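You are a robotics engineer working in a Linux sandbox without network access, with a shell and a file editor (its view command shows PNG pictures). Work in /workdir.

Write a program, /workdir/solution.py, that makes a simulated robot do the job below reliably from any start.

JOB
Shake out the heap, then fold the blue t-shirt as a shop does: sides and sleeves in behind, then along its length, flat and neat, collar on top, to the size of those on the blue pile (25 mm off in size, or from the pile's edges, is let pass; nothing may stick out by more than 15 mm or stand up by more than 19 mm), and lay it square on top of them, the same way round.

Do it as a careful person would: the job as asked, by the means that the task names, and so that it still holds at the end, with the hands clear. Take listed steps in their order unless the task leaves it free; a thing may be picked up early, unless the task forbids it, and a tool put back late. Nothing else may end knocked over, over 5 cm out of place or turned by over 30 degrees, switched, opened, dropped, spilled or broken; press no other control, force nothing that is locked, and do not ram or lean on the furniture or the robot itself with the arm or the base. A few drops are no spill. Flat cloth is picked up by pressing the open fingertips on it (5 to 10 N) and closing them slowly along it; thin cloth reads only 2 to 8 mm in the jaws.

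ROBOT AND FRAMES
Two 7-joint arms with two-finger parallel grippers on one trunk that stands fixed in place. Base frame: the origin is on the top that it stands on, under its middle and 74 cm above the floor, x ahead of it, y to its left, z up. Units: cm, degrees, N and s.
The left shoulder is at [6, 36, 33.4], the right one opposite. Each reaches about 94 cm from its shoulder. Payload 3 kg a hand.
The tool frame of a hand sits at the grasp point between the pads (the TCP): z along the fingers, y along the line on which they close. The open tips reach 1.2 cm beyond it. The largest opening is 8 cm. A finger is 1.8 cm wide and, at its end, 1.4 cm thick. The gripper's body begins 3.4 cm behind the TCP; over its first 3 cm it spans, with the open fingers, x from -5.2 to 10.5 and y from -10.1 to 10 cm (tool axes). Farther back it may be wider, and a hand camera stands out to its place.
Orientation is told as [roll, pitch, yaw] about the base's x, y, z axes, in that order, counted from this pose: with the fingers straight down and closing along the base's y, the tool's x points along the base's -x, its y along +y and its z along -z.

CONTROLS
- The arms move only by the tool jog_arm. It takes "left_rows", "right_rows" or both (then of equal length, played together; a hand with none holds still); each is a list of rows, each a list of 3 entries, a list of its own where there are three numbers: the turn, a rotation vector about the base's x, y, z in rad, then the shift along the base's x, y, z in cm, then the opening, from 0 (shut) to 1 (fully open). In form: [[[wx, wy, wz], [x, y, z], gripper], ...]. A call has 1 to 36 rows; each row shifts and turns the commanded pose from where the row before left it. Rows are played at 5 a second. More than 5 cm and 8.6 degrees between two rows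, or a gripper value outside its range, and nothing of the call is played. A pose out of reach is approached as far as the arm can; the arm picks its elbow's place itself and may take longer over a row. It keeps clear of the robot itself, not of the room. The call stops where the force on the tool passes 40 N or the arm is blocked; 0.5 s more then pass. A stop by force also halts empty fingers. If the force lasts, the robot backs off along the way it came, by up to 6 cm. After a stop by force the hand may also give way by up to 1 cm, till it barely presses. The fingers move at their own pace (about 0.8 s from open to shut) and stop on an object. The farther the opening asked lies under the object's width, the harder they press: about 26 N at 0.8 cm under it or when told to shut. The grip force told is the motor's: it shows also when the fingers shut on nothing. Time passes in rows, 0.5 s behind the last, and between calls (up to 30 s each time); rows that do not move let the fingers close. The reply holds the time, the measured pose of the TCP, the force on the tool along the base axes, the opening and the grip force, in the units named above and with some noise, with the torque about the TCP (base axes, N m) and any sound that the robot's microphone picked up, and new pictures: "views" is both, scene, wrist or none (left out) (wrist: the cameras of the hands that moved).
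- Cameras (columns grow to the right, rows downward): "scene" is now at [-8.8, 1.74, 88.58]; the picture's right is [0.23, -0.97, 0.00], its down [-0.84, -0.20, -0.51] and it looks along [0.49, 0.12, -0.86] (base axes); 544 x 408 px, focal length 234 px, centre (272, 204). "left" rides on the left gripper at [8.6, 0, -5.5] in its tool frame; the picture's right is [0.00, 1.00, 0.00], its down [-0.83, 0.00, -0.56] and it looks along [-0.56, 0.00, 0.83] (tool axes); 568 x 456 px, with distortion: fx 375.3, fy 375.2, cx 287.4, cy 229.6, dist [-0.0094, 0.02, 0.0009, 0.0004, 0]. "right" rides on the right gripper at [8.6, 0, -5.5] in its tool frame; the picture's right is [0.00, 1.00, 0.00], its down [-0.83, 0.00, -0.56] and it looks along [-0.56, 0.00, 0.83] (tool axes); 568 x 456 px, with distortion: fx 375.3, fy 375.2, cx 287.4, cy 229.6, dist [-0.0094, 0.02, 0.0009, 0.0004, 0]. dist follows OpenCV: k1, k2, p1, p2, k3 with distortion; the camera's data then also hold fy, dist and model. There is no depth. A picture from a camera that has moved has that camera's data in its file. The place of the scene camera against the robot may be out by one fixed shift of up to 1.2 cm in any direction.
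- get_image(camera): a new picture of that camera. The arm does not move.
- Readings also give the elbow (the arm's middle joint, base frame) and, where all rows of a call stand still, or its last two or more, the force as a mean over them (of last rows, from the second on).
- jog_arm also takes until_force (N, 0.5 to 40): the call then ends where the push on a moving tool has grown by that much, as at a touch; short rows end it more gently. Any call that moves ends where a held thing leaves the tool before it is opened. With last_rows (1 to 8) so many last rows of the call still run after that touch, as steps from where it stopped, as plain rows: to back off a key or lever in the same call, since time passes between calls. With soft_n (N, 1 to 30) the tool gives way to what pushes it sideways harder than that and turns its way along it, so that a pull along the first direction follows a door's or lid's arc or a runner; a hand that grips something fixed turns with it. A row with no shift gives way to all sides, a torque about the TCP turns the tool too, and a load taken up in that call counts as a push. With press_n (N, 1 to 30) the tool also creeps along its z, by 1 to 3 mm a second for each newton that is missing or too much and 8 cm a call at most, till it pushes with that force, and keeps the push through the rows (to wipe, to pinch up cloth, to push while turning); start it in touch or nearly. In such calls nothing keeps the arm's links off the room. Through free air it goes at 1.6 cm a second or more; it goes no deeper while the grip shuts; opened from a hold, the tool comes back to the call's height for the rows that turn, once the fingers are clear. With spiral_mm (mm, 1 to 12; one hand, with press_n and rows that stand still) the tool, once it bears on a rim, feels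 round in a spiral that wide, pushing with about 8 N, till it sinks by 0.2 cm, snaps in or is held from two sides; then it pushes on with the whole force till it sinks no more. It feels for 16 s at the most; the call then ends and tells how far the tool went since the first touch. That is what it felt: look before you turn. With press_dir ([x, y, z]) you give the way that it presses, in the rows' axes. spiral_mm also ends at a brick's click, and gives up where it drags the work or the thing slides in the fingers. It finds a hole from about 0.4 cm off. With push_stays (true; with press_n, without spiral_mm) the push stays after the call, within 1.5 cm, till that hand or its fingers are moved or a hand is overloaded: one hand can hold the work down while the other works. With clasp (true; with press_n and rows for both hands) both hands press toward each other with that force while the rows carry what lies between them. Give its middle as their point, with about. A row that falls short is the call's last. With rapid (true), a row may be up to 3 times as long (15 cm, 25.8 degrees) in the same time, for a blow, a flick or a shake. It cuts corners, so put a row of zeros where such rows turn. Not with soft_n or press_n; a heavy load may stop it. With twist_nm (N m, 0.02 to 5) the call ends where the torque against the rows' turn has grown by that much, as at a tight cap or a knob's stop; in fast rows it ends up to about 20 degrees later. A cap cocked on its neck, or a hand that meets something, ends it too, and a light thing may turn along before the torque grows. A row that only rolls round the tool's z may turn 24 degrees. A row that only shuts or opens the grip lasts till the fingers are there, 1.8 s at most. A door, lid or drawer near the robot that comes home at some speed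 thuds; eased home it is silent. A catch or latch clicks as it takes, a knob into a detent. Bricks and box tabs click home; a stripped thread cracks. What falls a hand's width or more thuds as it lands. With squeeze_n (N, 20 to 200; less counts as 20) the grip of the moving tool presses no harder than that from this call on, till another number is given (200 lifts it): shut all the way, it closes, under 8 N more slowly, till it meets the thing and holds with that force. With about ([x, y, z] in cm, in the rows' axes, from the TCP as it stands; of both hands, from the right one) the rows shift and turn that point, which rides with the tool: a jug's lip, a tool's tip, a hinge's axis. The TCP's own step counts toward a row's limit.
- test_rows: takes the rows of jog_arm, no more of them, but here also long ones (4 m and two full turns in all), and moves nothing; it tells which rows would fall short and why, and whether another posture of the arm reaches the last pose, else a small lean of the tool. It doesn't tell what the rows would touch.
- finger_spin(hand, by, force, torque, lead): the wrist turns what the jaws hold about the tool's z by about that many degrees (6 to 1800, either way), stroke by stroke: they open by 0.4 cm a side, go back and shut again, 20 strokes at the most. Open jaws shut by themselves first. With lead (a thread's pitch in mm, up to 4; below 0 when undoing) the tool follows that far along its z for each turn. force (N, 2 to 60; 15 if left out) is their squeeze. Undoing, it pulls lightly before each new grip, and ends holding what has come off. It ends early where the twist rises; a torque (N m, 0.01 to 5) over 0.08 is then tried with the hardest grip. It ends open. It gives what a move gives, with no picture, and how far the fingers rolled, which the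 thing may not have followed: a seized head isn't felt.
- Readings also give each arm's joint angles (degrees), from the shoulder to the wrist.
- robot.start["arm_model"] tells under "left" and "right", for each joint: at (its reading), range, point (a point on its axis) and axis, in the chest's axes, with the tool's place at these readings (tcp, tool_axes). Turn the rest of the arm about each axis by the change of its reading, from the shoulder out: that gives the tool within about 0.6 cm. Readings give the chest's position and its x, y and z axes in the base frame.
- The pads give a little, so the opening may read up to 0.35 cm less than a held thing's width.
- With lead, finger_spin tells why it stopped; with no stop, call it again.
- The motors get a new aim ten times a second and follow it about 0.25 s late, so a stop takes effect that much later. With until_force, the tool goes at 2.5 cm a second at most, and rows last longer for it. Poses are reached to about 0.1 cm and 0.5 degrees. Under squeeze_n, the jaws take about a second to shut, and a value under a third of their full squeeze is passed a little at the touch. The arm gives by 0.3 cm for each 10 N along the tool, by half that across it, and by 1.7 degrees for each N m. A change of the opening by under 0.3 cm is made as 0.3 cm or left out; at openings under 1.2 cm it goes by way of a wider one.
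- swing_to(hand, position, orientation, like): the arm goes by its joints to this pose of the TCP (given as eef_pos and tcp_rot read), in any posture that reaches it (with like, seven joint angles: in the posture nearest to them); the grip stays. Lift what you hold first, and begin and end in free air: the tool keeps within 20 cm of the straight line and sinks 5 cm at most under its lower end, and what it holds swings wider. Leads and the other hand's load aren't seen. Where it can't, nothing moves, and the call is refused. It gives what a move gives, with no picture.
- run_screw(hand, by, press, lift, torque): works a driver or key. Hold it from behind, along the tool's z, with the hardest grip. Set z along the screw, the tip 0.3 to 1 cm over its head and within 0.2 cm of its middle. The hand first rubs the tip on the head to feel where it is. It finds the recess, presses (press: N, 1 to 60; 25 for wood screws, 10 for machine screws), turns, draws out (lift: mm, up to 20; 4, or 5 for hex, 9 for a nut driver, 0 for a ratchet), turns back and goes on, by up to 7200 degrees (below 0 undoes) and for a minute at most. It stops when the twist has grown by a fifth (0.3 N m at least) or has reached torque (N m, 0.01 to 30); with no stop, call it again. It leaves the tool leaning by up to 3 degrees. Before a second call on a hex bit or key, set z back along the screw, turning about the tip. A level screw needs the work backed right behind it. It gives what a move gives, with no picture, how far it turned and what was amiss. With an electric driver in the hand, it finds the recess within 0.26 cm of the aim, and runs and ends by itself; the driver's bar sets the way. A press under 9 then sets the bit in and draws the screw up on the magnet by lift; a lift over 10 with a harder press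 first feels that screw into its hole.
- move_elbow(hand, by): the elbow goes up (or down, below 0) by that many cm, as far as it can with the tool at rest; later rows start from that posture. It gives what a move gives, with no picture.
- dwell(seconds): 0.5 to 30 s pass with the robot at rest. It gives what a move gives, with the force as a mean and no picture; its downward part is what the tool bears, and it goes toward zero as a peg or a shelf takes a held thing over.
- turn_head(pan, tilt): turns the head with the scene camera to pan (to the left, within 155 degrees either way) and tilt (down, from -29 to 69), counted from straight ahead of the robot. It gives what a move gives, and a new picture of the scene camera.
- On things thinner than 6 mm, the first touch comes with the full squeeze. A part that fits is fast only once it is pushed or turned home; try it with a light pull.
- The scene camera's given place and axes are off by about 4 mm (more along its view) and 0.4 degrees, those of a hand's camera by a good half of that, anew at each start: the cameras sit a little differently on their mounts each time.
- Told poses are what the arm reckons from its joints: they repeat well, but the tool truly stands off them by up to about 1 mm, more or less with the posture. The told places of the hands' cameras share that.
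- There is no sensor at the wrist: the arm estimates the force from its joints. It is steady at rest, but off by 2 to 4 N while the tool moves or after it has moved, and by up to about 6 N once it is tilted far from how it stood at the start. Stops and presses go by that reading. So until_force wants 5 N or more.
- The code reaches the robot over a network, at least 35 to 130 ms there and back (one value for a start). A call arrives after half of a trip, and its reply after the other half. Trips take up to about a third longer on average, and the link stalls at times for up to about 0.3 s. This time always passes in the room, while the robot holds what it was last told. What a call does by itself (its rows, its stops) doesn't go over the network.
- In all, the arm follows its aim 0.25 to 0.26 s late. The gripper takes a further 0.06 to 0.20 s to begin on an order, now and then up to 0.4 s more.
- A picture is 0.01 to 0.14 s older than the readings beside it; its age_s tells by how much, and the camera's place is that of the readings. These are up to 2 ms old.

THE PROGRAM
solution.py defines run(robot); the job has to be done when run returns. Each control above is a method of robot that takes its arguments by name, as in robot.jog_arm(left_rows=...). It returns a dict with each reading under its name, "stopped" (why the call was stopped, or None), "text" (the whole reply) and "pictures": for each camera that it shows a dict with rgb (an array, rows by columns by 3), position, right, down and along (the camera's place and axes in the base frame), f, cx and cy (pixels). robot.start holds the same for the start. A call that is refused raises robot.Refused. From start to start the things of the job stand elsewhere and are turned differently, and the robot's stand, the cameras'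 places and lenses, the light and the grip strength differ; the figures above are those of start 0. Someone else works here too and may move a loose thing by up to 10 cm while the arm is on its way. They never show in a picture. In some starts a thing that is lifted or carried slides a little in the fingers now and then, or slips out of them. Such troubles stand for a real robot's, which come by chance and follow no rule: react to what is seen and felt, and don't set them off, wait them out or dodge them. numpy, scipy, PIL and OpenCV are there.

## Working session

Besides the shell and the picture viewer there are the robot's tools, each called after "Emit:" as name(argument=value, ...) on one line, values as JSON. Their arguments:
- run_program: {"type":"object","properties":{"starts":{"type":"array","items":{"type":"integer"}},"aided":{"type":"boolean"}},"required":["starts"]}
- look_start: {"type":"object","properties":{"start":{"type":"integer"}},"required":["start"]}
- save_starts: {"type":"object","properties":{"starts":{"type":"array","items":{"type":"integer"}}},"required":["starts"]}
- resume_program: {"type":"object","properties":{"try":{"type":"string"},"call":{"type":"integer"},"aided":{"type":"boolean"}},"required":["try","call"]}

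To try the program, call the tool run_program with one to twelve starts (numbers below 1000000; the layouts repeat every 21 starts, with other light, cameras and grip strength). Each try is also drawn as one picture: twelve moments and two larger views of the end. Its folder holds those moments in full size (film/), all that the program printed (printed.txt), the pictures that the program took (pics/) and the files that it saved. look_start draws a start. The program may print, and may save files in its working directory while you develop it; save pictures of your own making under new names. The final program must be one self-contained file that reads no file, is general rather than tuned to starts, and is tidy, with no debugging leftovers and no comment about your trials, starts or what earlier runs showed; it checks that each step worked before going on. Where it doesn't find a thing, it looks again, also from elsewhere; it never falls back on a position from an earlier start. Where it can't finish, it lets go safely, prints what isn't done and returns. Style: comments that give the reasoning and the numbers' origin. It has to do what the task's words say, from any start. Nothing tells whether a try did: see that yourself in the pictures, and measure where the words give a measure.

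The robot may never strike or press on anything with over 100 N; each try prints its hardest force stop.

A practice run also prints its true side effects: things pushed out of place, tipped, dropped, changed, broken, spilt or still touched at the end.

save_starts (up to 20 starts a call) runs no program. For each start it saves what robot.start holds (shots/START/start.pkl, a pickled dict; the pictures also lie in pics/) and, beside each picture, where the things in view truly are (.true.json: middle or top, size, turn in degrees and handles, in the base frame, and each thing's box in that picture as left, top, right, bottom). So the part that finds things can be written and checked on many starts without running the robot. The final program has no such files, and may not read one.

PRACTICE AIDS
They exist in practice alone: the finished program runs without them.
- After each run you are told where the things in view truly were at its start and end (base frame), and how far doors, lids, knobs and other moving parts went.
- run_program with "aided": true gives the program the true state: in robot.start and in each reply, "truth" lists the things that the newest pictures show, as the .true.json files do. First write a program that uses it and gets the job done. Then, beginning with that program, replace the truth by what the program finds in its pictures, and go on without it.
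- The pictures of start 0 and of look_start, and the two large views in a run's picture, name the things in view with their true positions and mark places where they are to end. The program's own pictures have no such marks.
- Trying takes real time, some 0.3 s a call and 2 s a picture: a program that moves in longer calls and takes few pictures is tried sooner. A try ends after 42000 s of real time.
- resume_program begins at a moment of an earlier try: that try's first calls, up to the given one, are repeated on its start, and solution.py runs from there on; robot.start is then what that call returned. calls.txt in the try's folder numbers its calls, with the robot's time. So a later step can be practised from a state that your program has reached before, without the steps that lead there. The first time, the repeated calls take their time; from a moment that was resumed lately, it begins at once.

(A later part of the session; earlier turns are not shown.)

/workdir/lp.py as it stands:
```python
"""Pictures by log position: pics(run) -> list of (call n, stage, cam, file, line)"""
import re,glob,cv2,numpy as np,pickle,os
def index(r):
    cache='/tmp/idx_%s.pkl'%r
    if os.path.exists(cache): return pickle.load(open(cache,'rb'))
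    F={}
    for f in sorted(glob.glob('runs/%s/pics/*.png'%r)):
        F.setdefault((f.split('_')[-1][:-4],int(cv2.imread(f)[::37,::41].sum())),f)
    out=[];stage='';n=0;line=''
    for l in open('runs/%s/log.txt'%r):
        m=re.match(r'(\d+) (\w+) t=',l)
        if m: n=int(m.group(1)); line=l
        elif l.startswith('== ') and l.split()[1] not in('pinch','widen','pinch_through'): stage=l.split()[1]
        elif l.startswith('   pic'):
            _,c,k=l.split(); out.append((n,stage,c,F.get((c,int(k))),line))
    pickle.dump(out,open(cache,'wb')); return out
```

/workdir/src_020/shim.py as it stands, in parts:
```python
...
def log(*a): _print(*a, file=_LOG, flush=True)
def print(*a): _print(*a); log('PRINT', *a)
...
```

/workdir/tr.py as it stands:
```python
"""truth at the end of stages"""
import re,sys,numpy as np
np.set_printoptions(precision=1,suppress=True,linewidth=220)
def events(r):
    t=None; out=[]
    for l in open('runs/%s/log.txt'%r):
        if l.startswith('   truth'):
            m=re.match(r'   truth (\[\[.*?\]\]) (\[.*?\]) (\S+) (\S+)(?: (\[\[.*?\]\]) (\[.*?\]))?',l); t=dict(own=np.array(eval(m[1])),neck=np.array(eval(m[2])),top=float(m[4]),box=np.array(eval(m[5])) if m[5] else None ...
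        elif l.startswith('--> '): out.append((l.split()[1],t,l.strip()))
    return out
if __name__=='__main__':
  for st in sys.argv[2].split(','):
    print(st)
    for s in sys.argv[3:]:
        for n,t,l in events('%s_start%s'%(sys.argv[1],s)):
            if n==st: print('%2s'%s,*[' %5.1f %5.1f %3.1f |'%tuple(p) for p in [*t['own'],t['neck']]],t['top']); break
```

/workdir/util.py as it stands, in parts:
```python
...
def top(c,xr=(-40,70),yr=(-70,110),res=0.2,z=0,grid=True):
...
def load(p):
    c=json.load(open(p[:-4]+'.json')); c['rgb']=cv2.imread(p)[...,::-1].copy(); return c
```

View /tmp/m.png

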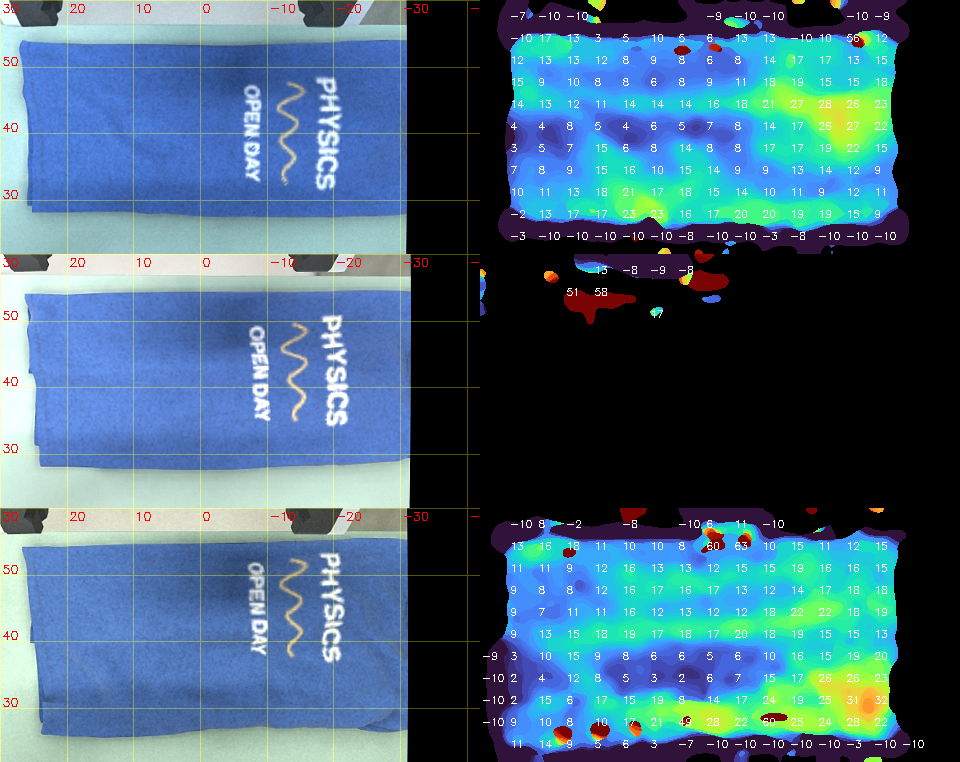

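```bash
cd /workdir; python3 - <<'EOF'
import re,collections
for s in (0,3,6,9,11,12,14,15,17,18,19,20):
    T=0
    for l in open('runs/020_start%d/log.txt'%s):
        m=re.match(r'\d+ \w+ t=\S+ real=(\d+)',l)
        if m: T+=int(m[1])
    print(s,T,end='; ')
EOF
echo; for s in 9 18; do echo "--- $s"; grep -E "^(== (pick_up|take_lowest|change_corner|lay_face_up|fold_sides|withdraw)|--> (hold_up|widen|pinch|fold_line)|PRINT)" runs/020_start$s/log.txt | cut -c1-150; done
```

```text
0 3308; 3 3612; 6 3874; 9 5728; 11 3322; 12 3697; 14 3437; 15 3722; 17 4359; 18 4873; 19 3709; 20 3601; 
--- 9
== pick_up
--> pinch None r [51.4  3.7  1.9] 0.71 11.6
== take_lowest right
--> pinch None l [41.7 -3.8  1.3] 0.5 2.2
--> widen 71.27000000000001 
--> hold_up ('sleeves', np.float64(48.0)) {'left': (3, 0.7), 'right': (2, 1.5)}
== change_corner left 1 48.0
--> pinch None l [31.8 14.2  1.4] 0.44 -0.2
--> widen 76.72 
--> hold_up ('diagonal', np.float64(40.0)) {'left': (0, 1.9), 'right': (2, 1.6)}
== change_corner right 0.6 40.0
--> pinch None r [22.8 14.1  1.5] 0.76 8.2
--> widen 50.27 
--> hold_up ('side, front', np.float64(38.5)) {'left': (0, 1.8), 'right': (3, 2.0)}
== lay_face_up
== fold_sides
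--> fold_line {'left': array([49. , 16.8]), 'right': array([ 39. , -32.8])} 
--> pinch None l [49.3 13.7  1.7] 0.78 10.7 r [ 39.1 -31.1   1.8] 0.4 15.3
--> pinch_through 0 [0.36, 0.32]
--> widen 63.03 
PRINT FLAW the hem was not caught by both layers
PRINT Attempt 1 failed: the hem was not caught by both layers
== take_lowest right
--> pinch None l [44.  12.4  1.2] 0.38 0.6
--> widen 76.83 
--> hold_up ('diagonal', np.float64(41.5)) {'left': (1, 3.0), 'right': (3, 24.1)}
== change_corner right 0.6 41.5
--> pinch None r [32.3 11.2  1.5] 0.55 7.6
PRINT Taking hold again: the right hand has no cloth
== take_lowest left
--> pinch None r [ 51.6 -13.4   1.7] 0.46 11.2
--> widen 76.94999999999999 
--> hold_up ('diagonal', np.float64(36.0)) {'left': (1, 3.2), 'right': (3, 16.0)}
== change_corner left 0.6 36.0
--> pinch None l [28.2  8.9  1.6] 0.46 6.0
--> widen 63.46 
--> hold_up ('mirrored', np.float64(39.0)) {'left': (0, 1.5), 'right': (3, 14.2)}
== change_corner right -0.6 39.0
--> pinch None r [ 47.1 -24.    1.8] 0.78 17.4
--> widen 64.07 
--> hold_up ('other', np.float64(58.0)) {'left': (0, 1.6), 'right': (3, 15.2)}
== change_corner left 0.6 58.0
--> pinch None l [48.3  5.7  1.4] 0.69 3.0
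PRINT Taking hold again: the right hand has no cloth
== take_lowest left
--> pinch None r [43.6 -4.1  1.7] 0.69 9.6
--> widen 67.64 
--> hold_up ('diagonal', np.float64(37.0)) {'left': (1, 0.5), 'right': (3, 14.8)}
== change_corner right 0.6 37.0
--> pinch None r [24.4 -6.   1.6] 0.46 8.5
--> widen 57.41 
--> hold_up ('other', np.float64(52.5)) {'left': (1, 0.4), 'right': (2, 1.9)}
== change_corner left 0.6 52.5
--> pinch None l [28.9  7.   1.4] 0.42 5.4
--> widen 72.35 
--> hold_up ('sleeves', np.float64(49.0)) {'left': (3, 0.8), 'right': (2, 2.2)}
== change_corner left 1 49.0
--> pinch None l [32.4 17.2  1.6] 0.61 1.9
--> widen 76.73 
--> hold_up ('mirrored', np.float64(40.5)) {'left': (0, 0.6), 'right': (2, 2.3)}
== change_corner right -0.6 40.5
--> pinch None r [ 29.6 -13.4   1.7] 1.36 1.5
--> widen 67.15 
PRINT CAP
--- 18
== pick_up
--> pinch None r [51.4  3.8  1.8] 0.72 7.7
== take_lowest right
--> pinch None l [41.  -4.3  1.3] 0.61 3.4
--> widen 70.83 
--> hold_up ('sleeves', np.float64(49.0)) {'left': (3, 1.5), 'right': (2, 1.9)}
== change_corner left 1 49.0
--> pinch None l [29.7 13.4  1.5] 0.4 4.9
--> widen 76.84 
--> hold_up ('diagonal', np.float64(40.5)) {'left': (0, 1.9), 'right': (2, 1.9)}
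== change_corner right 0.6 40.5
--> pinch None r [21.9 14.6  1.5] 0.65 4.8
--> widen 51.08 
--> hold_up ('side, front', np.float64(37.0)) {'left': (0, 2.0), 'right': (3, 1.5)}
== lay_face_up
== fold_sides
--> fold_line {'left': array([46. , 15.8]), 'right': array([ 37.2, -34.5])} 
--> pinch None l [46.4 12.6  1.8] 0.25 15.3 r [ 37.3 -32.9   1.7] 0.36 7.0
--> pinch None l [46.4 11.1  1.8] 0.61 17.2
--> pinch_through 1 [0.58, 0.32]
--> widen 55.97 
PRINT FLAW the hem was not caught by both layers
PRINT Attempt 1 failed: the hem was not caught by both layers
== take_lowest right
--> pinch None l [44.2 -2.8  1.3] 0.29 1.4
--> widen 77.03999999999999 
--> hold_up ('diagonal', np.float64(38.5)) {'left': (1, 0.4), 'right': (3, 24.9)}
== change_corner right 0.6 38.5
--> pinch None r [23.3  9.7  1.3] 0.4 2.1
PRINT Taking hold again: the left hand has no cloth
== take_lowest right
--> pinch None l [41.1  8.9  1.4] 0.4 7.4
--> widen 77.00999999999999 
--> hold_up ('mirrored', np.float64(45.5)) {'left': (2, 1.8), 'right': (0, 1.2)}
== change_corner right -0.6 45.5
--> pinch None r [ 24.6 -12.3   1.6] 0.5 2.1
--> widen 73.12 
--> hold_up ('sleeves', np.float64(46.5)) {'left': (2, 1.8), 'right': (3, 0.3)}
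== change_corner left 1 46.5
--> pinch None l [32.8 14.   1.4] 0.43 1.5
--> widen 76.89 
--> hold_up ('mirrored', np.float64(38.5)) {'left': (1, 2.6), 'right': (3, 0.4)}
== change_corner right -0.6 38.5
--> pinch None r [ 29.1 -13.4   1.6] 0.47 2.6
--> widen 66.03999999999999 
--> hold_up ('diagonal', np.float64(41.0)) {'left': (1, 2.7), 'right': (0, 20.6)}
== change_corner right 0.6 41.0
PRINT Taking hold again: a hand did not get where it was sent
== take_lowest left
PRINT Taking hold again: a hand did not get where it was sent
== withdraw
== pick_up
--> pinch None r [50.4 32.1  4.1] 7.96 -0.3
== take_lowest right
PRINT Taking hold again: a hand did not get where it was sent
== pick_up
--> pinch None r [50.6 31.9  3.8] 7.99 -1.2
== take_lowest right
PRINT Taking hold again: the right hand has no cloth
== pick_up
--> pinch None r [50.6 31.5  3.7] 7.99 -1.1
== take_lowest right
PRINT Taking hold again: the right hand has no cloth
== pick_up
--> pinch None r [50.3 31.8  3.8] 7.99 -0.2
== take_lowest right
PRINT Taking hold again: the right hand has no cloth
== pick_up
--> pinch None r [50.4 31.9  3.7] 7.99 -1.3
== take_lowest right
PRINT Taking hold again: a hand did not get where it was sent
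== pick_up
--> pinch None r [50.4 32.   2.2] 7.99 -2.1
PRINT Attempt 2 failed: the shirt could not be shaken out
== withdraw
PRINT Not done: the shirt is not folded and laid on the pile
```

View /workdir/runs/020_start9/film.png

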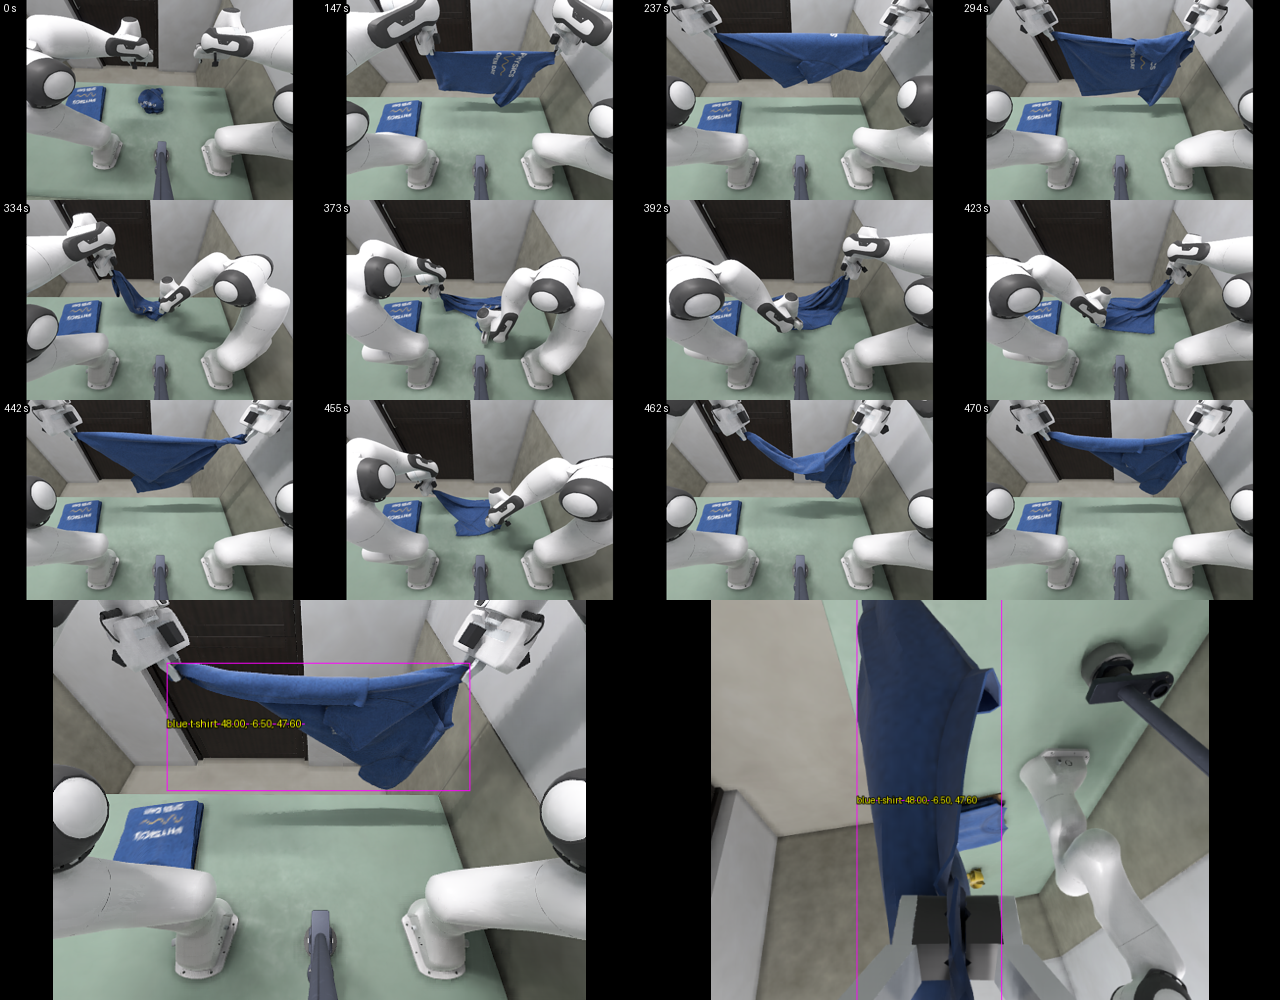

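```bash
cd /workdir; ls -la --time-style=full-iso runs/020_start*/log.txt runs/020_start0/pics | head -16 | cut -c24-; python3 - <<'EOF'
import cv2,numpy as np
from lp import index
from util import *
rows=[]
for s in (0,6,9,18):
    I=index('020_start%d'%s)
    k=[i for i,x in enumerate(I) if x[1]=='lay_face_up'][0]
    sc=[x for x in I[:k] if x[2]=='scene'][-1:]+[x for x in I[k:] if x[1]=='lay_face_up' and x[2]=='scene'][:1]
    lay=[x for x in I if x[1]=='fold_line' and x[2]=='left'][0]
    hang=[x for x in I if x[1]=='fold_line' and x[2]=='scene' and x[0]<lay[0]+12][-3:]
    ims=[cv2.resize(cv2.imread(x[3])[40:240,150:400],None,fx=1.5,fy=1.5) for x in sc[:1]+hang[-1:]]
    ims.insert(1,top(load(lay[3]),(5,65),(-45,30),.2,.3))
    im=np.hstack(ims); cv2.putText(im,str(s),(5,280),0,1,(0,0,255),2); rows.append(im)
cv2.imwrite('/tmp/m.png',np.vstack(rows))
EOF
python3 tr.py 020 hold_up,lay_face_up,fold_line,see_strip 0 3 6 9 11 12 14 15 17 18 19 20
```

```text
t 57136 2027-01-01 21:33:43.385135993 +0000 runs/020_start0/log.txt
t 69453 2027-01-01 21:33:37.497135778 +0000 runs/020_start11/log.txt
t 64932 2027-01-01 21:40:14.065150272 +0000 runs/020_start12/log.txt
t 51241 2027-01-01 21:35:16.153139384 +0000 runs/020_start14/log.txt
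t 52507 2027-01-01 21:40:00.189149765 +0000 runs/020_start15/log.txt
t 73790 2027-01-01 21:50:59.061173846 +0000 runs/020_start17/log.txt
t 71129 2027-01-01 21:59:03.788608178 +0000 runs/020_start18/log.txt
t 65113 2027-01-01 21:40:24.289150646 +0000 runs/020_start19/log.txt
t 71395 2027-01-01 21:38:44.685147005 +0000 runs/020_start20/log.txt
t 58351 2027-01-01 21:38:51.373147250 +0000 runs/020_start3/log.txt
t 59632 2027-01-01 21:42:26.805155124 +0000 runs/020_start6/log.txt
t 63788 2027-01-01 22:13:54.937224133 +0000 runs/020_start9/log.txt



t   4096 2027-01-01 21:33:43.378197272 +0000 .
hold_up
 0   46.7  36.1 59.3 |   45.1   1.6 31.9 |   45.6 -34.0 60.7 |   47.2   8.4 14.5 |   42.7 -25.5 29.8 | 62.3
 3   46.7  37.4 58.9 |   45.5   2.3 32.4 |   46.2 -35.3 60.9 |   46.5   9.5 14.8 |   42.3 -24.3 29.2 | 62.0
 6   45.7  20.9 10.3 |   44.7 -24.9 13.2 |   47.2 -33.4 59.6 |   46.7  30.3 59.2 |   49.3   3.4 49.3 | 62.0
 9   46.0  18.3 12.7 |   47.3 -27.5 14.6 |   47.3 -35.7 59.6 |   47.0  34.5 59.4 |   47.3  -2.5 48.6 | 62.1
11   46.8  38.3 58.8 |   45.1   2.3 33.4 |   45.9 -35.4 60.7 |   47.0   9.3 15.5 |   43.1 -24.6 29.4 | 62.1
12   46.8  36.3 59.3 |   45.6   2.6 32.2 |   46.5 -34.0 60.9 |   47.0   9.1 14.9 |   43.8 -25.0 28.7 | 62.2
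14   46.7  36.8 58.6 |   45.0   2.7 33.8 |   45.5 -34.8 60.5 |   46.4   9.0 15.2 |   42.9 -25.3 30.0 | 62.2
15   46.7  37.4 58.5 |   46.5   1.8 33.1 |   46.6 -34.8 60.9 |   46.8   8.7 15.4 |   43.9 -25.5 29.5 | 61.9
17   46.6  38.0 58.4 |   45.5   2.5 33.9 |   46.6 -35.2 60.6 |   47.0   9.4 15.8 |   43.1 -24.7 29.7 | 61.5
18   45.1  16.9 10.9 |   45.7 -28.7 14.4 |   47.3 -35.8 59.4 |   46.8  32.8 59.1 |   48.6   0.3 49.7 | 62.0
19   46.7  38.1 58.5 |   46.4   2.1 33.4 |   46.6 -35.1 60.9 |   46.8   8.7 15.1 |   43.6 -25.3 29.0 | 61.7
20   46.7  37.8 58.3 |   46.1   2.2 34.4 |   46.7 -35.1 60.7 |   46.5   8.9 15.4 |   43.4 -25.0 29.2 | 61.6
lay_face_up
fold_line
 0   59.2  20.2 1.1 |   25.5  18.4 0.2 |   20.1 -17.0 0.1 |   59.0 -30.8 0.5 |   24.9 -28.6 1.4 | 7.5
 3   56.0  23.2 1.5 |   22.1  21.5 0.2 |   29.2 -22.1 0.1 |   59.8 -30.9 0.0 |   28.2 -31.7 0.2 | 5.7
 6   58.0  23.4 0.5 |   29.3  19.7 0.1 |   19.0 -17.2 0.1 |   59.0 -28.8 -4.7 |   27.7 -29.9 0.2 | 8.5
 9   64.3  17.9 -0.3 |   36.8  16.1 0.2 |   17.2 -18.3 0.1 |   59.0 -23.4 -1.1 |   28.8 -28.4 0.8 | 7.7
11   58.0  24.3 1.3 |   31.3  19.7 0.1 |   18.2 -15.8 0.1 |   59.1 -29.2 -3.3 |   26.6 -28.2 0.7 | 7.0
12   59.3  21.8 -0.5 |   30.7  22.6 0.1 |   23.2 -16.2 0.1 |   59.6 -31.2 -0.3 |   25.2 -27.6 2.0 | 6.7
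14   56.0  24.2 1.8 |   32.0  21.2 0.1 |   21.4 -16.4 0.1 |   59.4 -31.6 -2.1 |   24.2 -30.0 1.3 | 6.2
15   56.1  24.2 1.9 |   33.1  17.5 0.1 |   17.8 -18.3 0.1 |   56.0 -29.9 2.2 |   28.7 -27.2 1.4 | 7.0
17   54.0  25.4 1.9 |   27.8  19.7 0.1 |   24.6 -17.0 0.1 |   59.0 -29.7 -2.3 |   26.3 -28.4 1.3 | 5.8
18   51.2  21.3 1.3 |   37.4   4.7 0.8 |   15.9 -17.8 0.1 |   59.0 -24.6 -1.0 |   26.1 -29.1 2.6 | 7.0
19   55.7  23.4 2.0 |   33.9  17.4 0.1 |   23.1 -18.5 0.1 |   59.7 -29.5 -2.4 |   29.7 -30.7 0.2 | 5.6
20   57.7  23.0 2.0 |   24.9  21.4 0.2 |   29.0 -20.3 0.1 |   59.6 -31.5 -0.6 |   27.4 -28.4 2.1 | 6.5
see_strip
 0   47.3  26.8 0.4 |   32.7  25.6 0.2 |   46.9 -23.4 0.1 |   39.2 -25.5 0.5 |   40.5 -37.2 0.2 | 3.1
 3   46.1  26.2 0.4 |   28.5  24.6 0.1 |   47.1 -26.1 0.2 |   34.9 -28.2 1.3 |   41.0 -36.0 0.2 | 4.1
 6   40.5  26.7 0.6 |   29.8  25.8 0.2 |   46.4 -25.7 0.1 |   31.7 -28.7 0.7 |   45.0 -37.4 0.3 | 2.6
11   43.3  26.5 0.2 |   33.7  24.1 0.2 |   46.9 -27.7 0.1 |   32.3 -26.9 0.7 |   44.4 -39.6 0.2 | 2.7
12   49.5  24.0 0.2 |   30.4  24.8 0.1 |   45.2 -20.9 0.1 |   40.0 -26.7 1.4 |   37.7 -36.6 0.2 | 3.5
14   46.6  24.9 0.5 |   36.3  24.3 0.1 |   46.6 -22.6 0.1 |   34.1 -26.6 1.4 |   39.5 -37.6 0.2 | 3.2
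15   44.9  25.9 0.2 |   33.3  26.0 0.2 |   47.1 -20.6 0.1 |   35.6 -27.3 0.9 |   38.8 -38.6 0.2 | 3.4
17   43.4  25.8 0.2 |   28.8  24.1 0.2 |   37.7 -24.9 0.5 |   33.0 -27.6 1.8 |   42.9 -37.0 0.2 | 4.1
19   44.5  26.1 0.5 |   36.9  24.0 0.2 |   46.1 -24.3 0.1 |   34.4 -27.4 0.8 |   41.6 -38.9 0.2 | 3.7
20   45.5  25.1 0.2 |   25.7  22.3 0.2 |   45.7 -27.1 0.1 |   34.8 -28.8 2.1 |   40.3 -37.3 0.2 | 4.3
```

View /tmp/m.png

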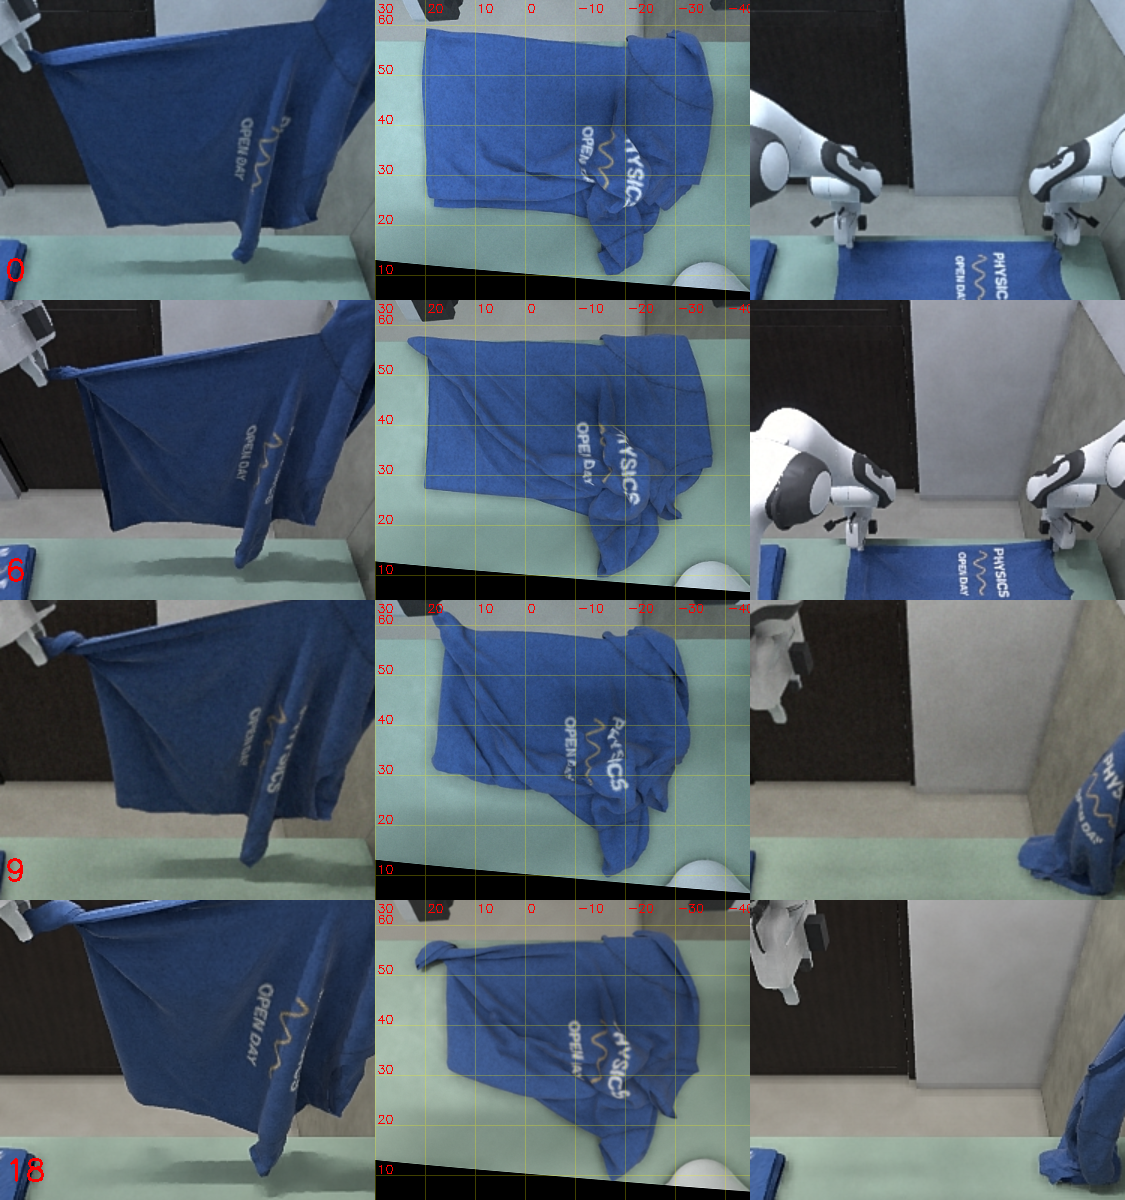

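```bash
cd /workdir; python3 - <<'EOF'
import cv2,numpy as np
from lp import index
from util import *
rows=[]
for s in (0,6,9,18):
    I=index('020_start%d'%s)
    k=[i for i,x in enumerate(I) if x[1]=='lay_face_up'][0]
    sc=[x for x in I[:k] if x[2]=='scene'][-11:]
    print(s,[(x[0],x[1]) for x in sc])
    ims=[]
    for x in [sc[i] for i in (0,1,3,4,6,7,8,10)]:
        im=cv2.resize(cv2.imread(x[3])[30:280,110:430],None,fx=1.2,fy=1.2); cv2.putText(im,'%d:%d'%(s,x[0]),(5,280),0,.7,(0,0,255),2); ims.append(im)
    rows+= [np.hstack(ims[:4]),np.hstack(ims[4:])]
cv2.imwrite('/tmp/m.png',np.vstack(rows[4:]));cv2.imwrite('/tmp/m1.png',np.vstack(rows[:4]))
EOF
./lg 020_start9 210 | awk '/^== change_corner left/{p=1} /^== lay_face/{exit} p' | grep -v "   pic" | grep -v "^  *\[" | cut -c1-190
```

```text
0 [(13, 'hold_up'), (14, 'hold_up'), (15, 'hold_up'), (16, 'hold_up'), (17, 'change_corner'), (19, 'change_corner'), (20, 'change_corner'), (21, 'hold_up'), (22, 'hold_up'), (23, 'hold_up'), (24, 'hold_up')]
6 [(22, 'hold_up'), (23, 'hold_up'), (24, 'hold_up'), (25, 'hold_up'), (26, 'change_corner'), (28, 'change_corner'), (29, 'change_corner'), (30, 'hold_up'), (31, 'hold_up'), (32, 'hold_up'), (33, 'hold_up')]
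9 [(21, 'hold_up'), (22, 'hold_up'), (23, 'hold_up'), (24, 'hold_up'), (25, 'change_corner'), (27, 'change_corner'), (28, 'change_corner'), (29, 'hold_up'), (30, 'hold_up'), (31, 'hold_up'), (32, 'hold_up')]
18 [(21, 'hold_up'), (22, 'hold_up'), (23, 'hold_up'), (24, 'hold_up'), (25, 'change_corner'), (27, 'change_corner'), (28, 'change_corner'), (29, 'hold_up'), (30, 'hold_up'), (31, 'hold_up'), (32, 'hold_up')]
== change_corner left 1 48.0
17 jog_arm t=49.6 real=66 L [49.99,33.32,28.04] [-15,-10,-89] 0.48 F [0.0,-2.0,0.3] R [49.97,-33.33,28.07] [16,-10,88] 0.67 F [-2.4,-0.7,1.2] 
   truth [[24.5,18.1,0.3],[24.3,-28.0,0.2],[50.2,-34.8,27.8],[49.9,33.7,27.4]] [50.5,-2.6,15.2] 0.45 29.4 [[50.1,34.9,28.2],[23.4,17.6,0.5],[24.3,-28.0,0.2],[50.8,-35.4,27.2]] [44.8,-2.7,15.
18 jog_arm t=52.7 real=64 L [36.08,17.01,32.01] [-17,17,-82] 7.98 F [0.0,-1.1,-0.1] R [49.98,-33.29,28.03] [15,-10,88] 0.67 F [-0.9,-0.9,-0.2] 
   truth [[31.2,16.5,0.8],[20.9,-29.5,0.2],[50.2,-34.8,27.8],[53.1,16.5,0.1]] [52.8,-19.8,0.2] 0.42 29.3 [[31.2,16.5,0.8],[20.9,-29.5,0.2],[50.1,-36.0,26.1],[52.8,18.8,0.7]] [44.7,-12.1,6.1]
== pinch {'left': ([np.float64(31.812337845764496),np.float64(14.123082947733751),1.3],array([[-0.3, 1. , 0. ],
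19 jog_arm t=54.8 real=43 L [31.71,14.1,8.44] [0,16,-75] 7.98 F [0.6,0.5,-0.2] R [49.97,-33.29,28.03] [15,-10,88] 0.67 F [-1.3,-1.2,0.6] 
   truth [[31.2,16.5,0.8],[20.9,-29.5,0.2],[50.2,-34.8,27.8],[53.1,16.5,0.1]] [52.8,-19.8,0.2] 0.42 29.3 [[31.2,16.5,0.8],[20.9,-29.5,0.2],[50.1,-36.0,26.1],[52.8,18.8,0.7]] [44.7,-12.1,6.1]
20 jog_arm t=65.9 real=229 L [31.82,14.15,1.43] [0,16,-75] 0.44 F [-1.1,0.1,-0.2] R [49.97,-33.3,28.03] [15,-10,88] 0.67 F [-1.6,-1.4,0.3] 
   truth [[31.6,16.0,1.3],[20.9,-29.5,0.2],[50.2,-34.8,27.8],[53.1,16.5,0.2]] [52.8,-19.8,0.2] 0.41 29.3 [[31.6,16.0,1.3],[20.9,-29.5,0.2],[50.1,-36.0,26.1],[52.8,18.8,0.7]] [44.7,-12.1,6.1]
--> pinch None l [31.8 14.2  1.4] 0.44 -0.2
== hold_up
21 jog_arm t=69.1 real=62 L [47.06,24.99,60.05] [-12,-20,-88] 0.42 F [-0.9,-0.5,0.3] R [46.96,-25.05,60.02] [12,-20,88] 0.67 F [-2.0,-0.8,0.7] 
   truth [[47.1,26.4,58.9],[38.5,4.7,22.9],[47.2,-26.5,59.5],[49.8,13.6,10.9]] [46.5,-19.3,27.9] 0.14 62.0 [[47.3,26.5,60.8],[44.7,24.1,59.9],[46.2,-27.5,59.1],[47.8,-27.0,58.8]] [47.1,-1.4,
== widen 77.0
22 jog_arm t=75.2 real=109 L [47.14,38.39,60.04] [-12,-20,-88] 0.42 F [0.1,-6.0,-0.7] R [47.02,-38.33,59.95] [12,-20,88] 0.67 F [-0.6,6.4,0.8] 
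   truth [[47.1,39.8,58.9],[45.6,3.1,33.9],[47.2,-39.8,59.5],[49.1,13.2,19.5]] [46.3,-22.8,30.7] 0.11 62.3 [[47.3,39.9,60.8],[47.0,39.7,59.7],[46.3,-40.8,59.1],[47.9,-40.3,58.8]] [47.3,-3.4,
--> widen 76.72 
23 jog_arm t=76.0 real=16 L [46.91,36.96,60.04] [-13,-20,-87] 0.42 F [-1.1,-2.5,-0.3] R [46.95,-36.98,60.09] [12,-20,88] 0.67 F [-0.7,1.6,1.5] 
   truth [[46.9,38.4,58.9],[45.2,3.1,32.0],[47.2,-38.4,59.6],[49.1,13.1,17.8]] [46.6,-22.7,30.1] 0.1 62.1 [[47.1,38.5,60.8],[46.8,38.3,59.7],[46.2,-39.5,59.3],[47.8,-38.9,58.9]] [47.2,-3.3,4
24 jog_arm t=78.5 real=46 L [46.89,36.96,60.09] [-12,-20,-88] 0.42 F [-0.3,-2.9,-0.1] R [46.97,-37.02,60.06] [12,-20,88] 0.67 F [-2.3,1.5,-0.4] 
   truth [[46.9,38.4,58.9],[45.2,3.1,32.0],[47.2,-38.5,59.6],[49.0,13.1,17.6]] [46.5,-22.9,29.9] 0.1 62.2 [[47.1,38.5,60.8],[46.8,38.3,59.8],[46.2,-39.5,59.2],[47.8,-39.0,58.9]] [47.2,-3.3,4
--> hold_up ('diagonal',np.float64(40.0)) {'left': (0,1.9),'right': (2,1.6)}
== change_corner right 0.6 40.0
25 jog_arm t=82.4 real=83 L [49.93,36.0,15.93] [-16,-10,-89] 0.42 F [-1.1,-1.6,-0.7] R [49.92,-35.99,15.93] [16,-10,89] 0.65 F [-2.0,0.8,1.9] 
   truth [[50.0,37.7,15.1],[31.3,2.4,0.9],[50.1,-37.5,15.7],[25.8,12.2,0.1]] [29.0,-23.3,0.2] 0.42 17.7 [[50.3,37.4,17.0],[22.3,14.9,1.2],[32.5,-30.6,0.2],[50.7,-38.1,15.0]] [42.8,-3.5,6.1]
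26 jog_arm t=85.8 real=49 L [49.97,35.96,15.94] [-16,-10,-89] 0.42 F [-0.4,-0.2,-0.8] R [36.21,0.43,32.06] [17,17,83] 8.0 F [-2.1,-1.2,2.2] 
   truth [[50.0,37.6,15.1],[30.7,4.4,0.9],[47.7,-28.4,3.2],[25.0,13.3,0.1]] [30.5,-21.2,0.2] 0.47 17.7 [[50.0,37.6,15.1],[20.9,16.0,1.1],[34.4,-27.8,0.2],[53.3,-31.8,1.8]] [43.3,0.6,2.0]
== pinch {'right': ([np.float64(22.794270232170195),np.float64(13.933082819663714),1.3],array([[-0.7,-0.7, 0. ],
27 jog_arm t=87.3 real=20 L [49.95,35.98,15.95] [-16,-10,-89] 0.42 F [0.4,0.2,-0.5] R [22.76,13.96,8.27] [0,0,45] 8.0 F [-2.1,-1.0,0.7] 
   truth [[50.0,37.6,15.1],[30.7,4.4,0.9],[47.7,-28.4,3.2],[25.0,13.3,0.1]] [30.5,-21.2,0.2] 0.47 17.7 [[50.0,37.6,15.1],[20.9,16.0,1.1],[34.4,-27.8,0.2],[53.3,-31.8,1.8]] [43.3,0.6,2.0]
28 jog_arm t=102.1 real=234 L [49.96,35.97,15.95] [-16,-10,-89] 0.42 F [0.0,0.0,-1.2] R [22.84,14.05,1.54] [0,0,45] 0.76 F [-0.8,-1.0,8.2] 
   truth [[50.0,37.6,15.1],[28.6,6.4,0.8],[46.9,-26.8,3.2],[23.7,14.9,0.1]] [29.5,-19.1,0.2] 0.46 17.7 [[50.0,37.6,15.1],[19.5,12.8,1.8],[33.7,-26.1,0.2],[52.5,-30.3,1.9]] [42.0,2.2,1.9]
--> pinch None r [22.8 14.1  1.5] 0.76 8.2
== hold_up
29 jog_arm t=105.8 real=72 L [46.99,18.35,60.01] [-12,-20,-88] 0.42 F [-0.4,0.0,-0.4] R [46.91,-18.35,59.72] [13,-20,88] 0.69 F [-1.4,-0.5,-0.3] 
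   truth [[47.0,19.8,59.0],[49.9,10.8,19.9],[51.5,-6.7,0.6],[46.6,-16.7,58.6]] [41.4,-22.4,25.7] 0.1 62.1 [[47.0,19.8,59.0],[41.3,-22.9,26.6],[46.1,-25.4,30.5],[47.2,19.9,60.8]] [47.0,-4.7,3
== widen 77.0
30 jog_arm t=109.8 real=57 L [47.0,25.17,59.93] [-12,-20,-88] 0.42 F [-0.5,-5.4,0.7] R [46.9,-25.1,59.62] [13,-20,88] 0.69 F [-1.1,5.6,1.6] stopped in row 16 (left hand): the force on the to
   truth [[47.1,26.7,58.9],[53.6,17.4,23.3],[50.1,-8.7,0.1],[46.6,-23.5,58.5]] [44.4,-25.4,25.2] 0.1 62.1 [[47.1,26.7,58.9],[45.7,-29.4,46.8],[48.1,-29.5,42.4],[51.7,22.4,22.7]] [47.9,-4.8,3
--> widen 50.27 
31 jog_arm t=111.0 real=18 L [47.01,21.16,60.03] [-13,-20,-88] 0.42 F [-0.5,-3.9,0.9] R [46.99,-27.22,70.01] [8,-21,89] 0.69 F [-1.2,3.4,-1.3] 
   truth [[47.0,22.7,59.0],[54.5,10.0,24.3],[47.7,-23.4,6.4],[46.8,-25.6,68.8]] [44.3,-31.8,35.7] 0.1 72.1 [[47.0,22.7,59.0],[40.2,-31.3,28.6],[48.8,-33.3,48.7],[47.2,22.7,60.8]] [47.6,-11.8
32 jog_arm t=114.0 real=47 L [46.98,21.23,60.05] [-13,-20,-88] 0.42 F [0.5,-4.4,0.5] R [47.06,-27.2,70.05] [8,-21,89] 0.69 F [-3.0,3.4,-0.6] 
   truth [[47.0,22.7,59.0],[54.5,13.3,24.1],[47.2,-18.0,6.4],[46.9,-25.6,68.9]] [44.9,-30.9,35.5] 0.1 72.0 [[47.0,22.7,59.0],[41.0,-30.0,28.3],[50.3,-32.1,40.6],[54.5,13.9,25.3]] [47.8,-10.7
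--> hold_up ('side,front',np.float64(38.5)) {'left': (0,1.8),'right': (3,2.0)}
```

View /tmp/m.png

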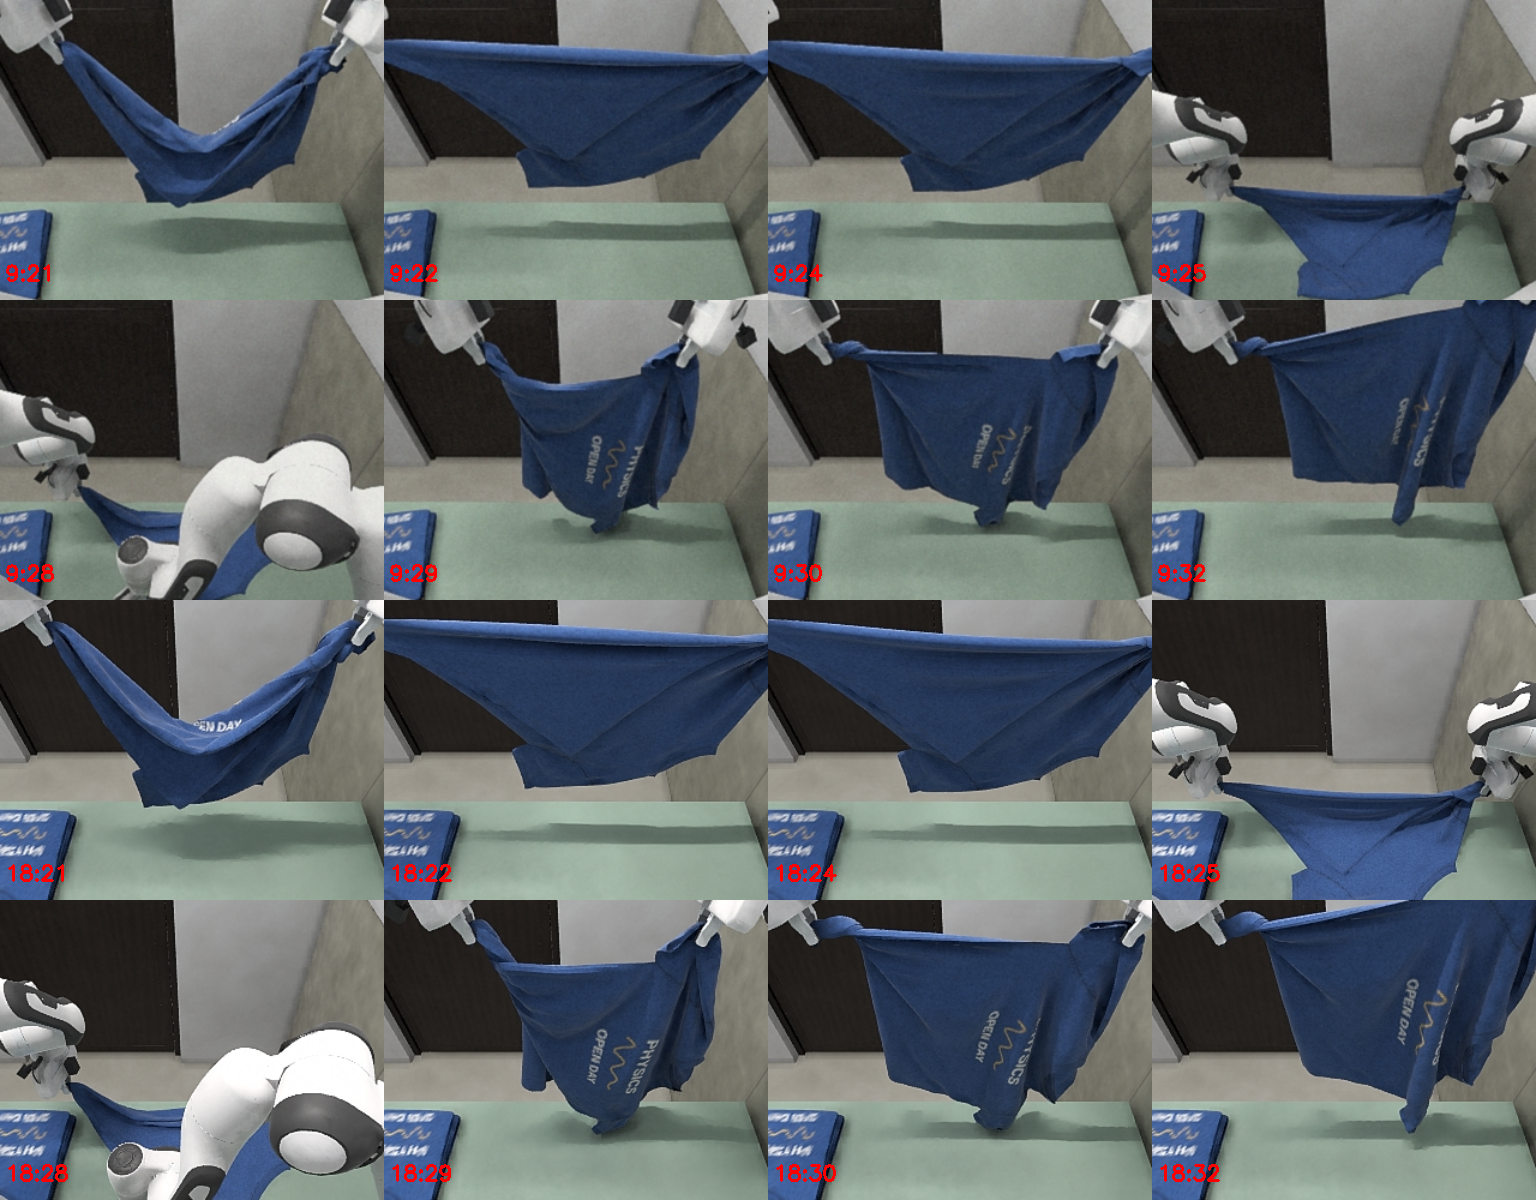

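View /tmp/m1.png

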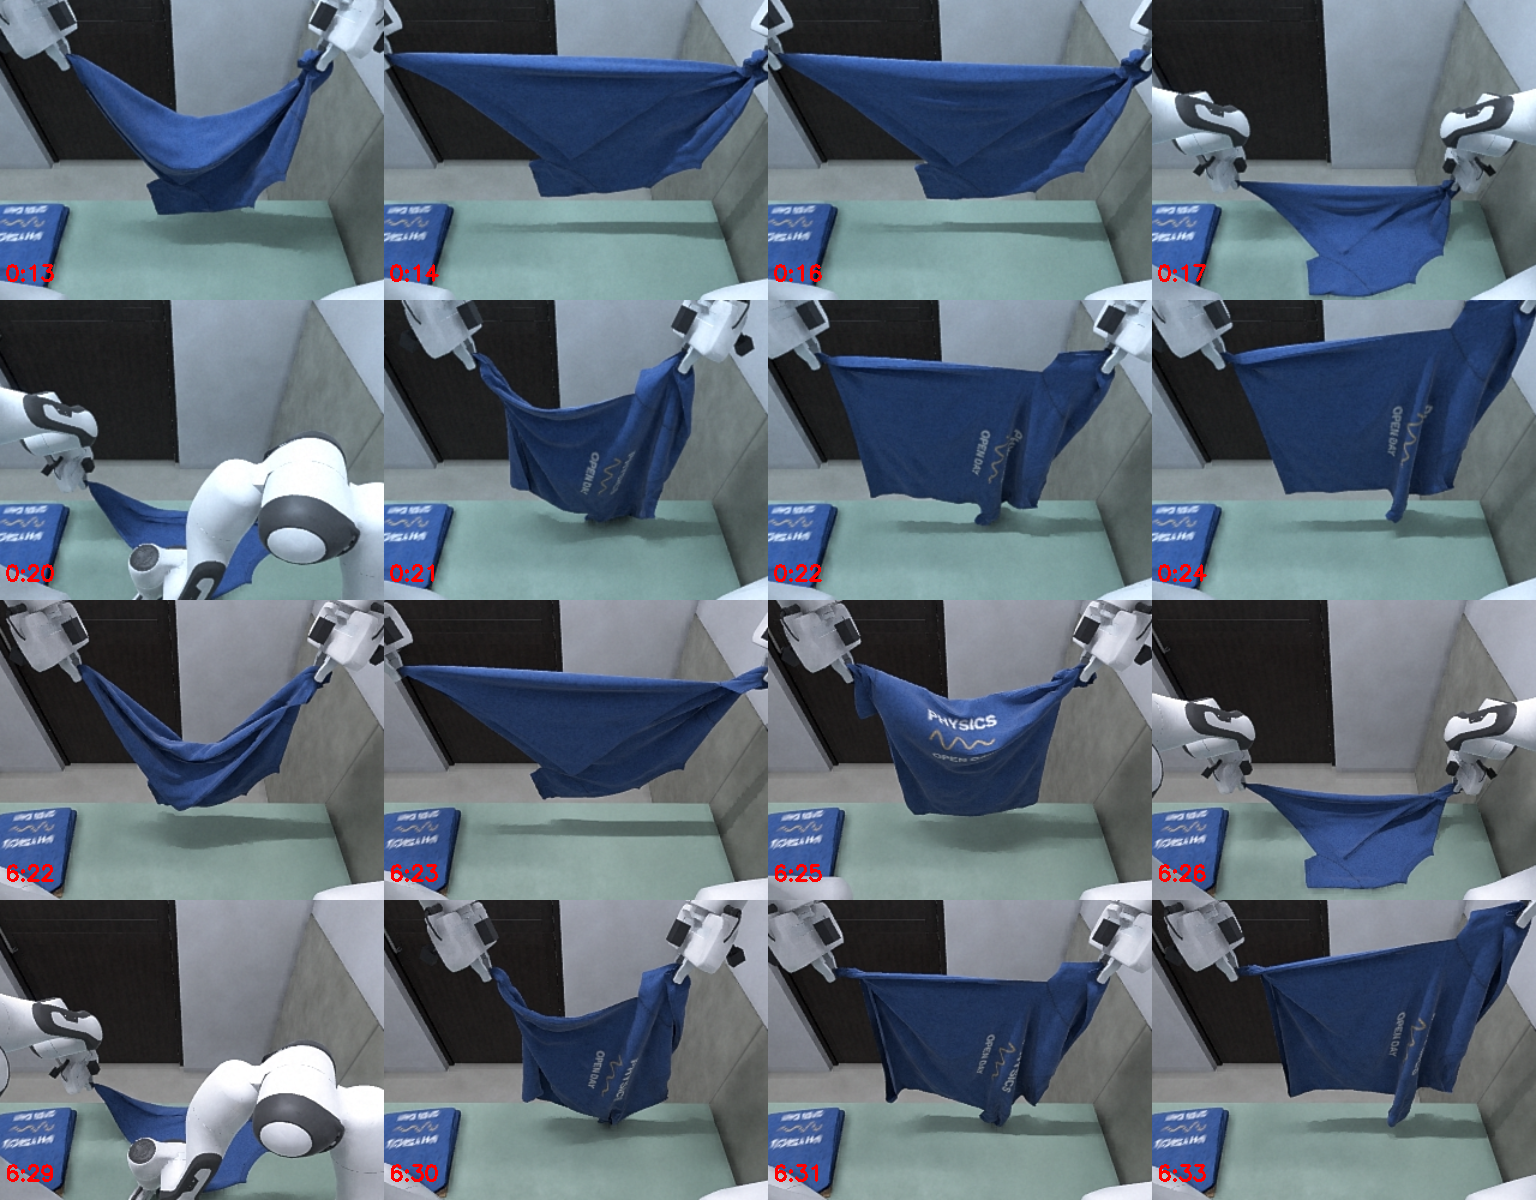

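```bash
cd /workdir; python3 - <<'EOF'
import cv2,numpy as np,glob
from lp import index
from util import *
ims=[]
for s in (0,3,11,12,14,15,17,19,20,6,9,18):
    I=index('020_start%d'%s)
    k=[i for i,x in enumerate(I) if x[1]=='lay_face_up'][0]
    sc=[x for x in I[:k] if x[2]=='scene']
    for x in (sc[-11],sc[-3]):
        im=cv2.resize(cv2.imread(x[3])[50:190,110:270],None,fx=1.6,fy=1.6,interpolation=cv2.INTER_CUBIC); im=np.clip(im*1.5,0,255).astype(np.uint8); cv2.putText(im,'%d:%d'%(s,x[0]),(5,210),0,.7,(0,0,255),2); ims.append(im)
cv2.imwrite('/tmp/m.png',np.vstack([np.hstack(ims[i:i+6]) for i in range(0,24,6)]))
EOF
grep -h -B4 "^--> hold_up ('side, front" runs/020_start*/log.txt | grep -c . ; for s in 0 3 11 12 14 15 17 19 20 6 9 18; do echo -n "$s: "; awk '/^== lay_face/{exit} /^--> widen/{printf "%s ",$3}' runs/020_start$s/log.txt; echo; done
```

```text
71
0: 74.89 57.010000000000005 
3: 77.03999999999999 59.08 
11: 76.69999999999999 56.739999999999995 
12: 74.27000000000001 58.05 
14: 75.8 58.43 
15: 75.84 57.629999999999995 
17: 76.6 57.69 
19: 76.41999999999999 54.05 
20: 76.57 60.18 
6: 66.44 76.7 56.019999999999996 
9: 71.27000000000001 76.72 50.27 
18: 70.83 76.84 51.08 
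```

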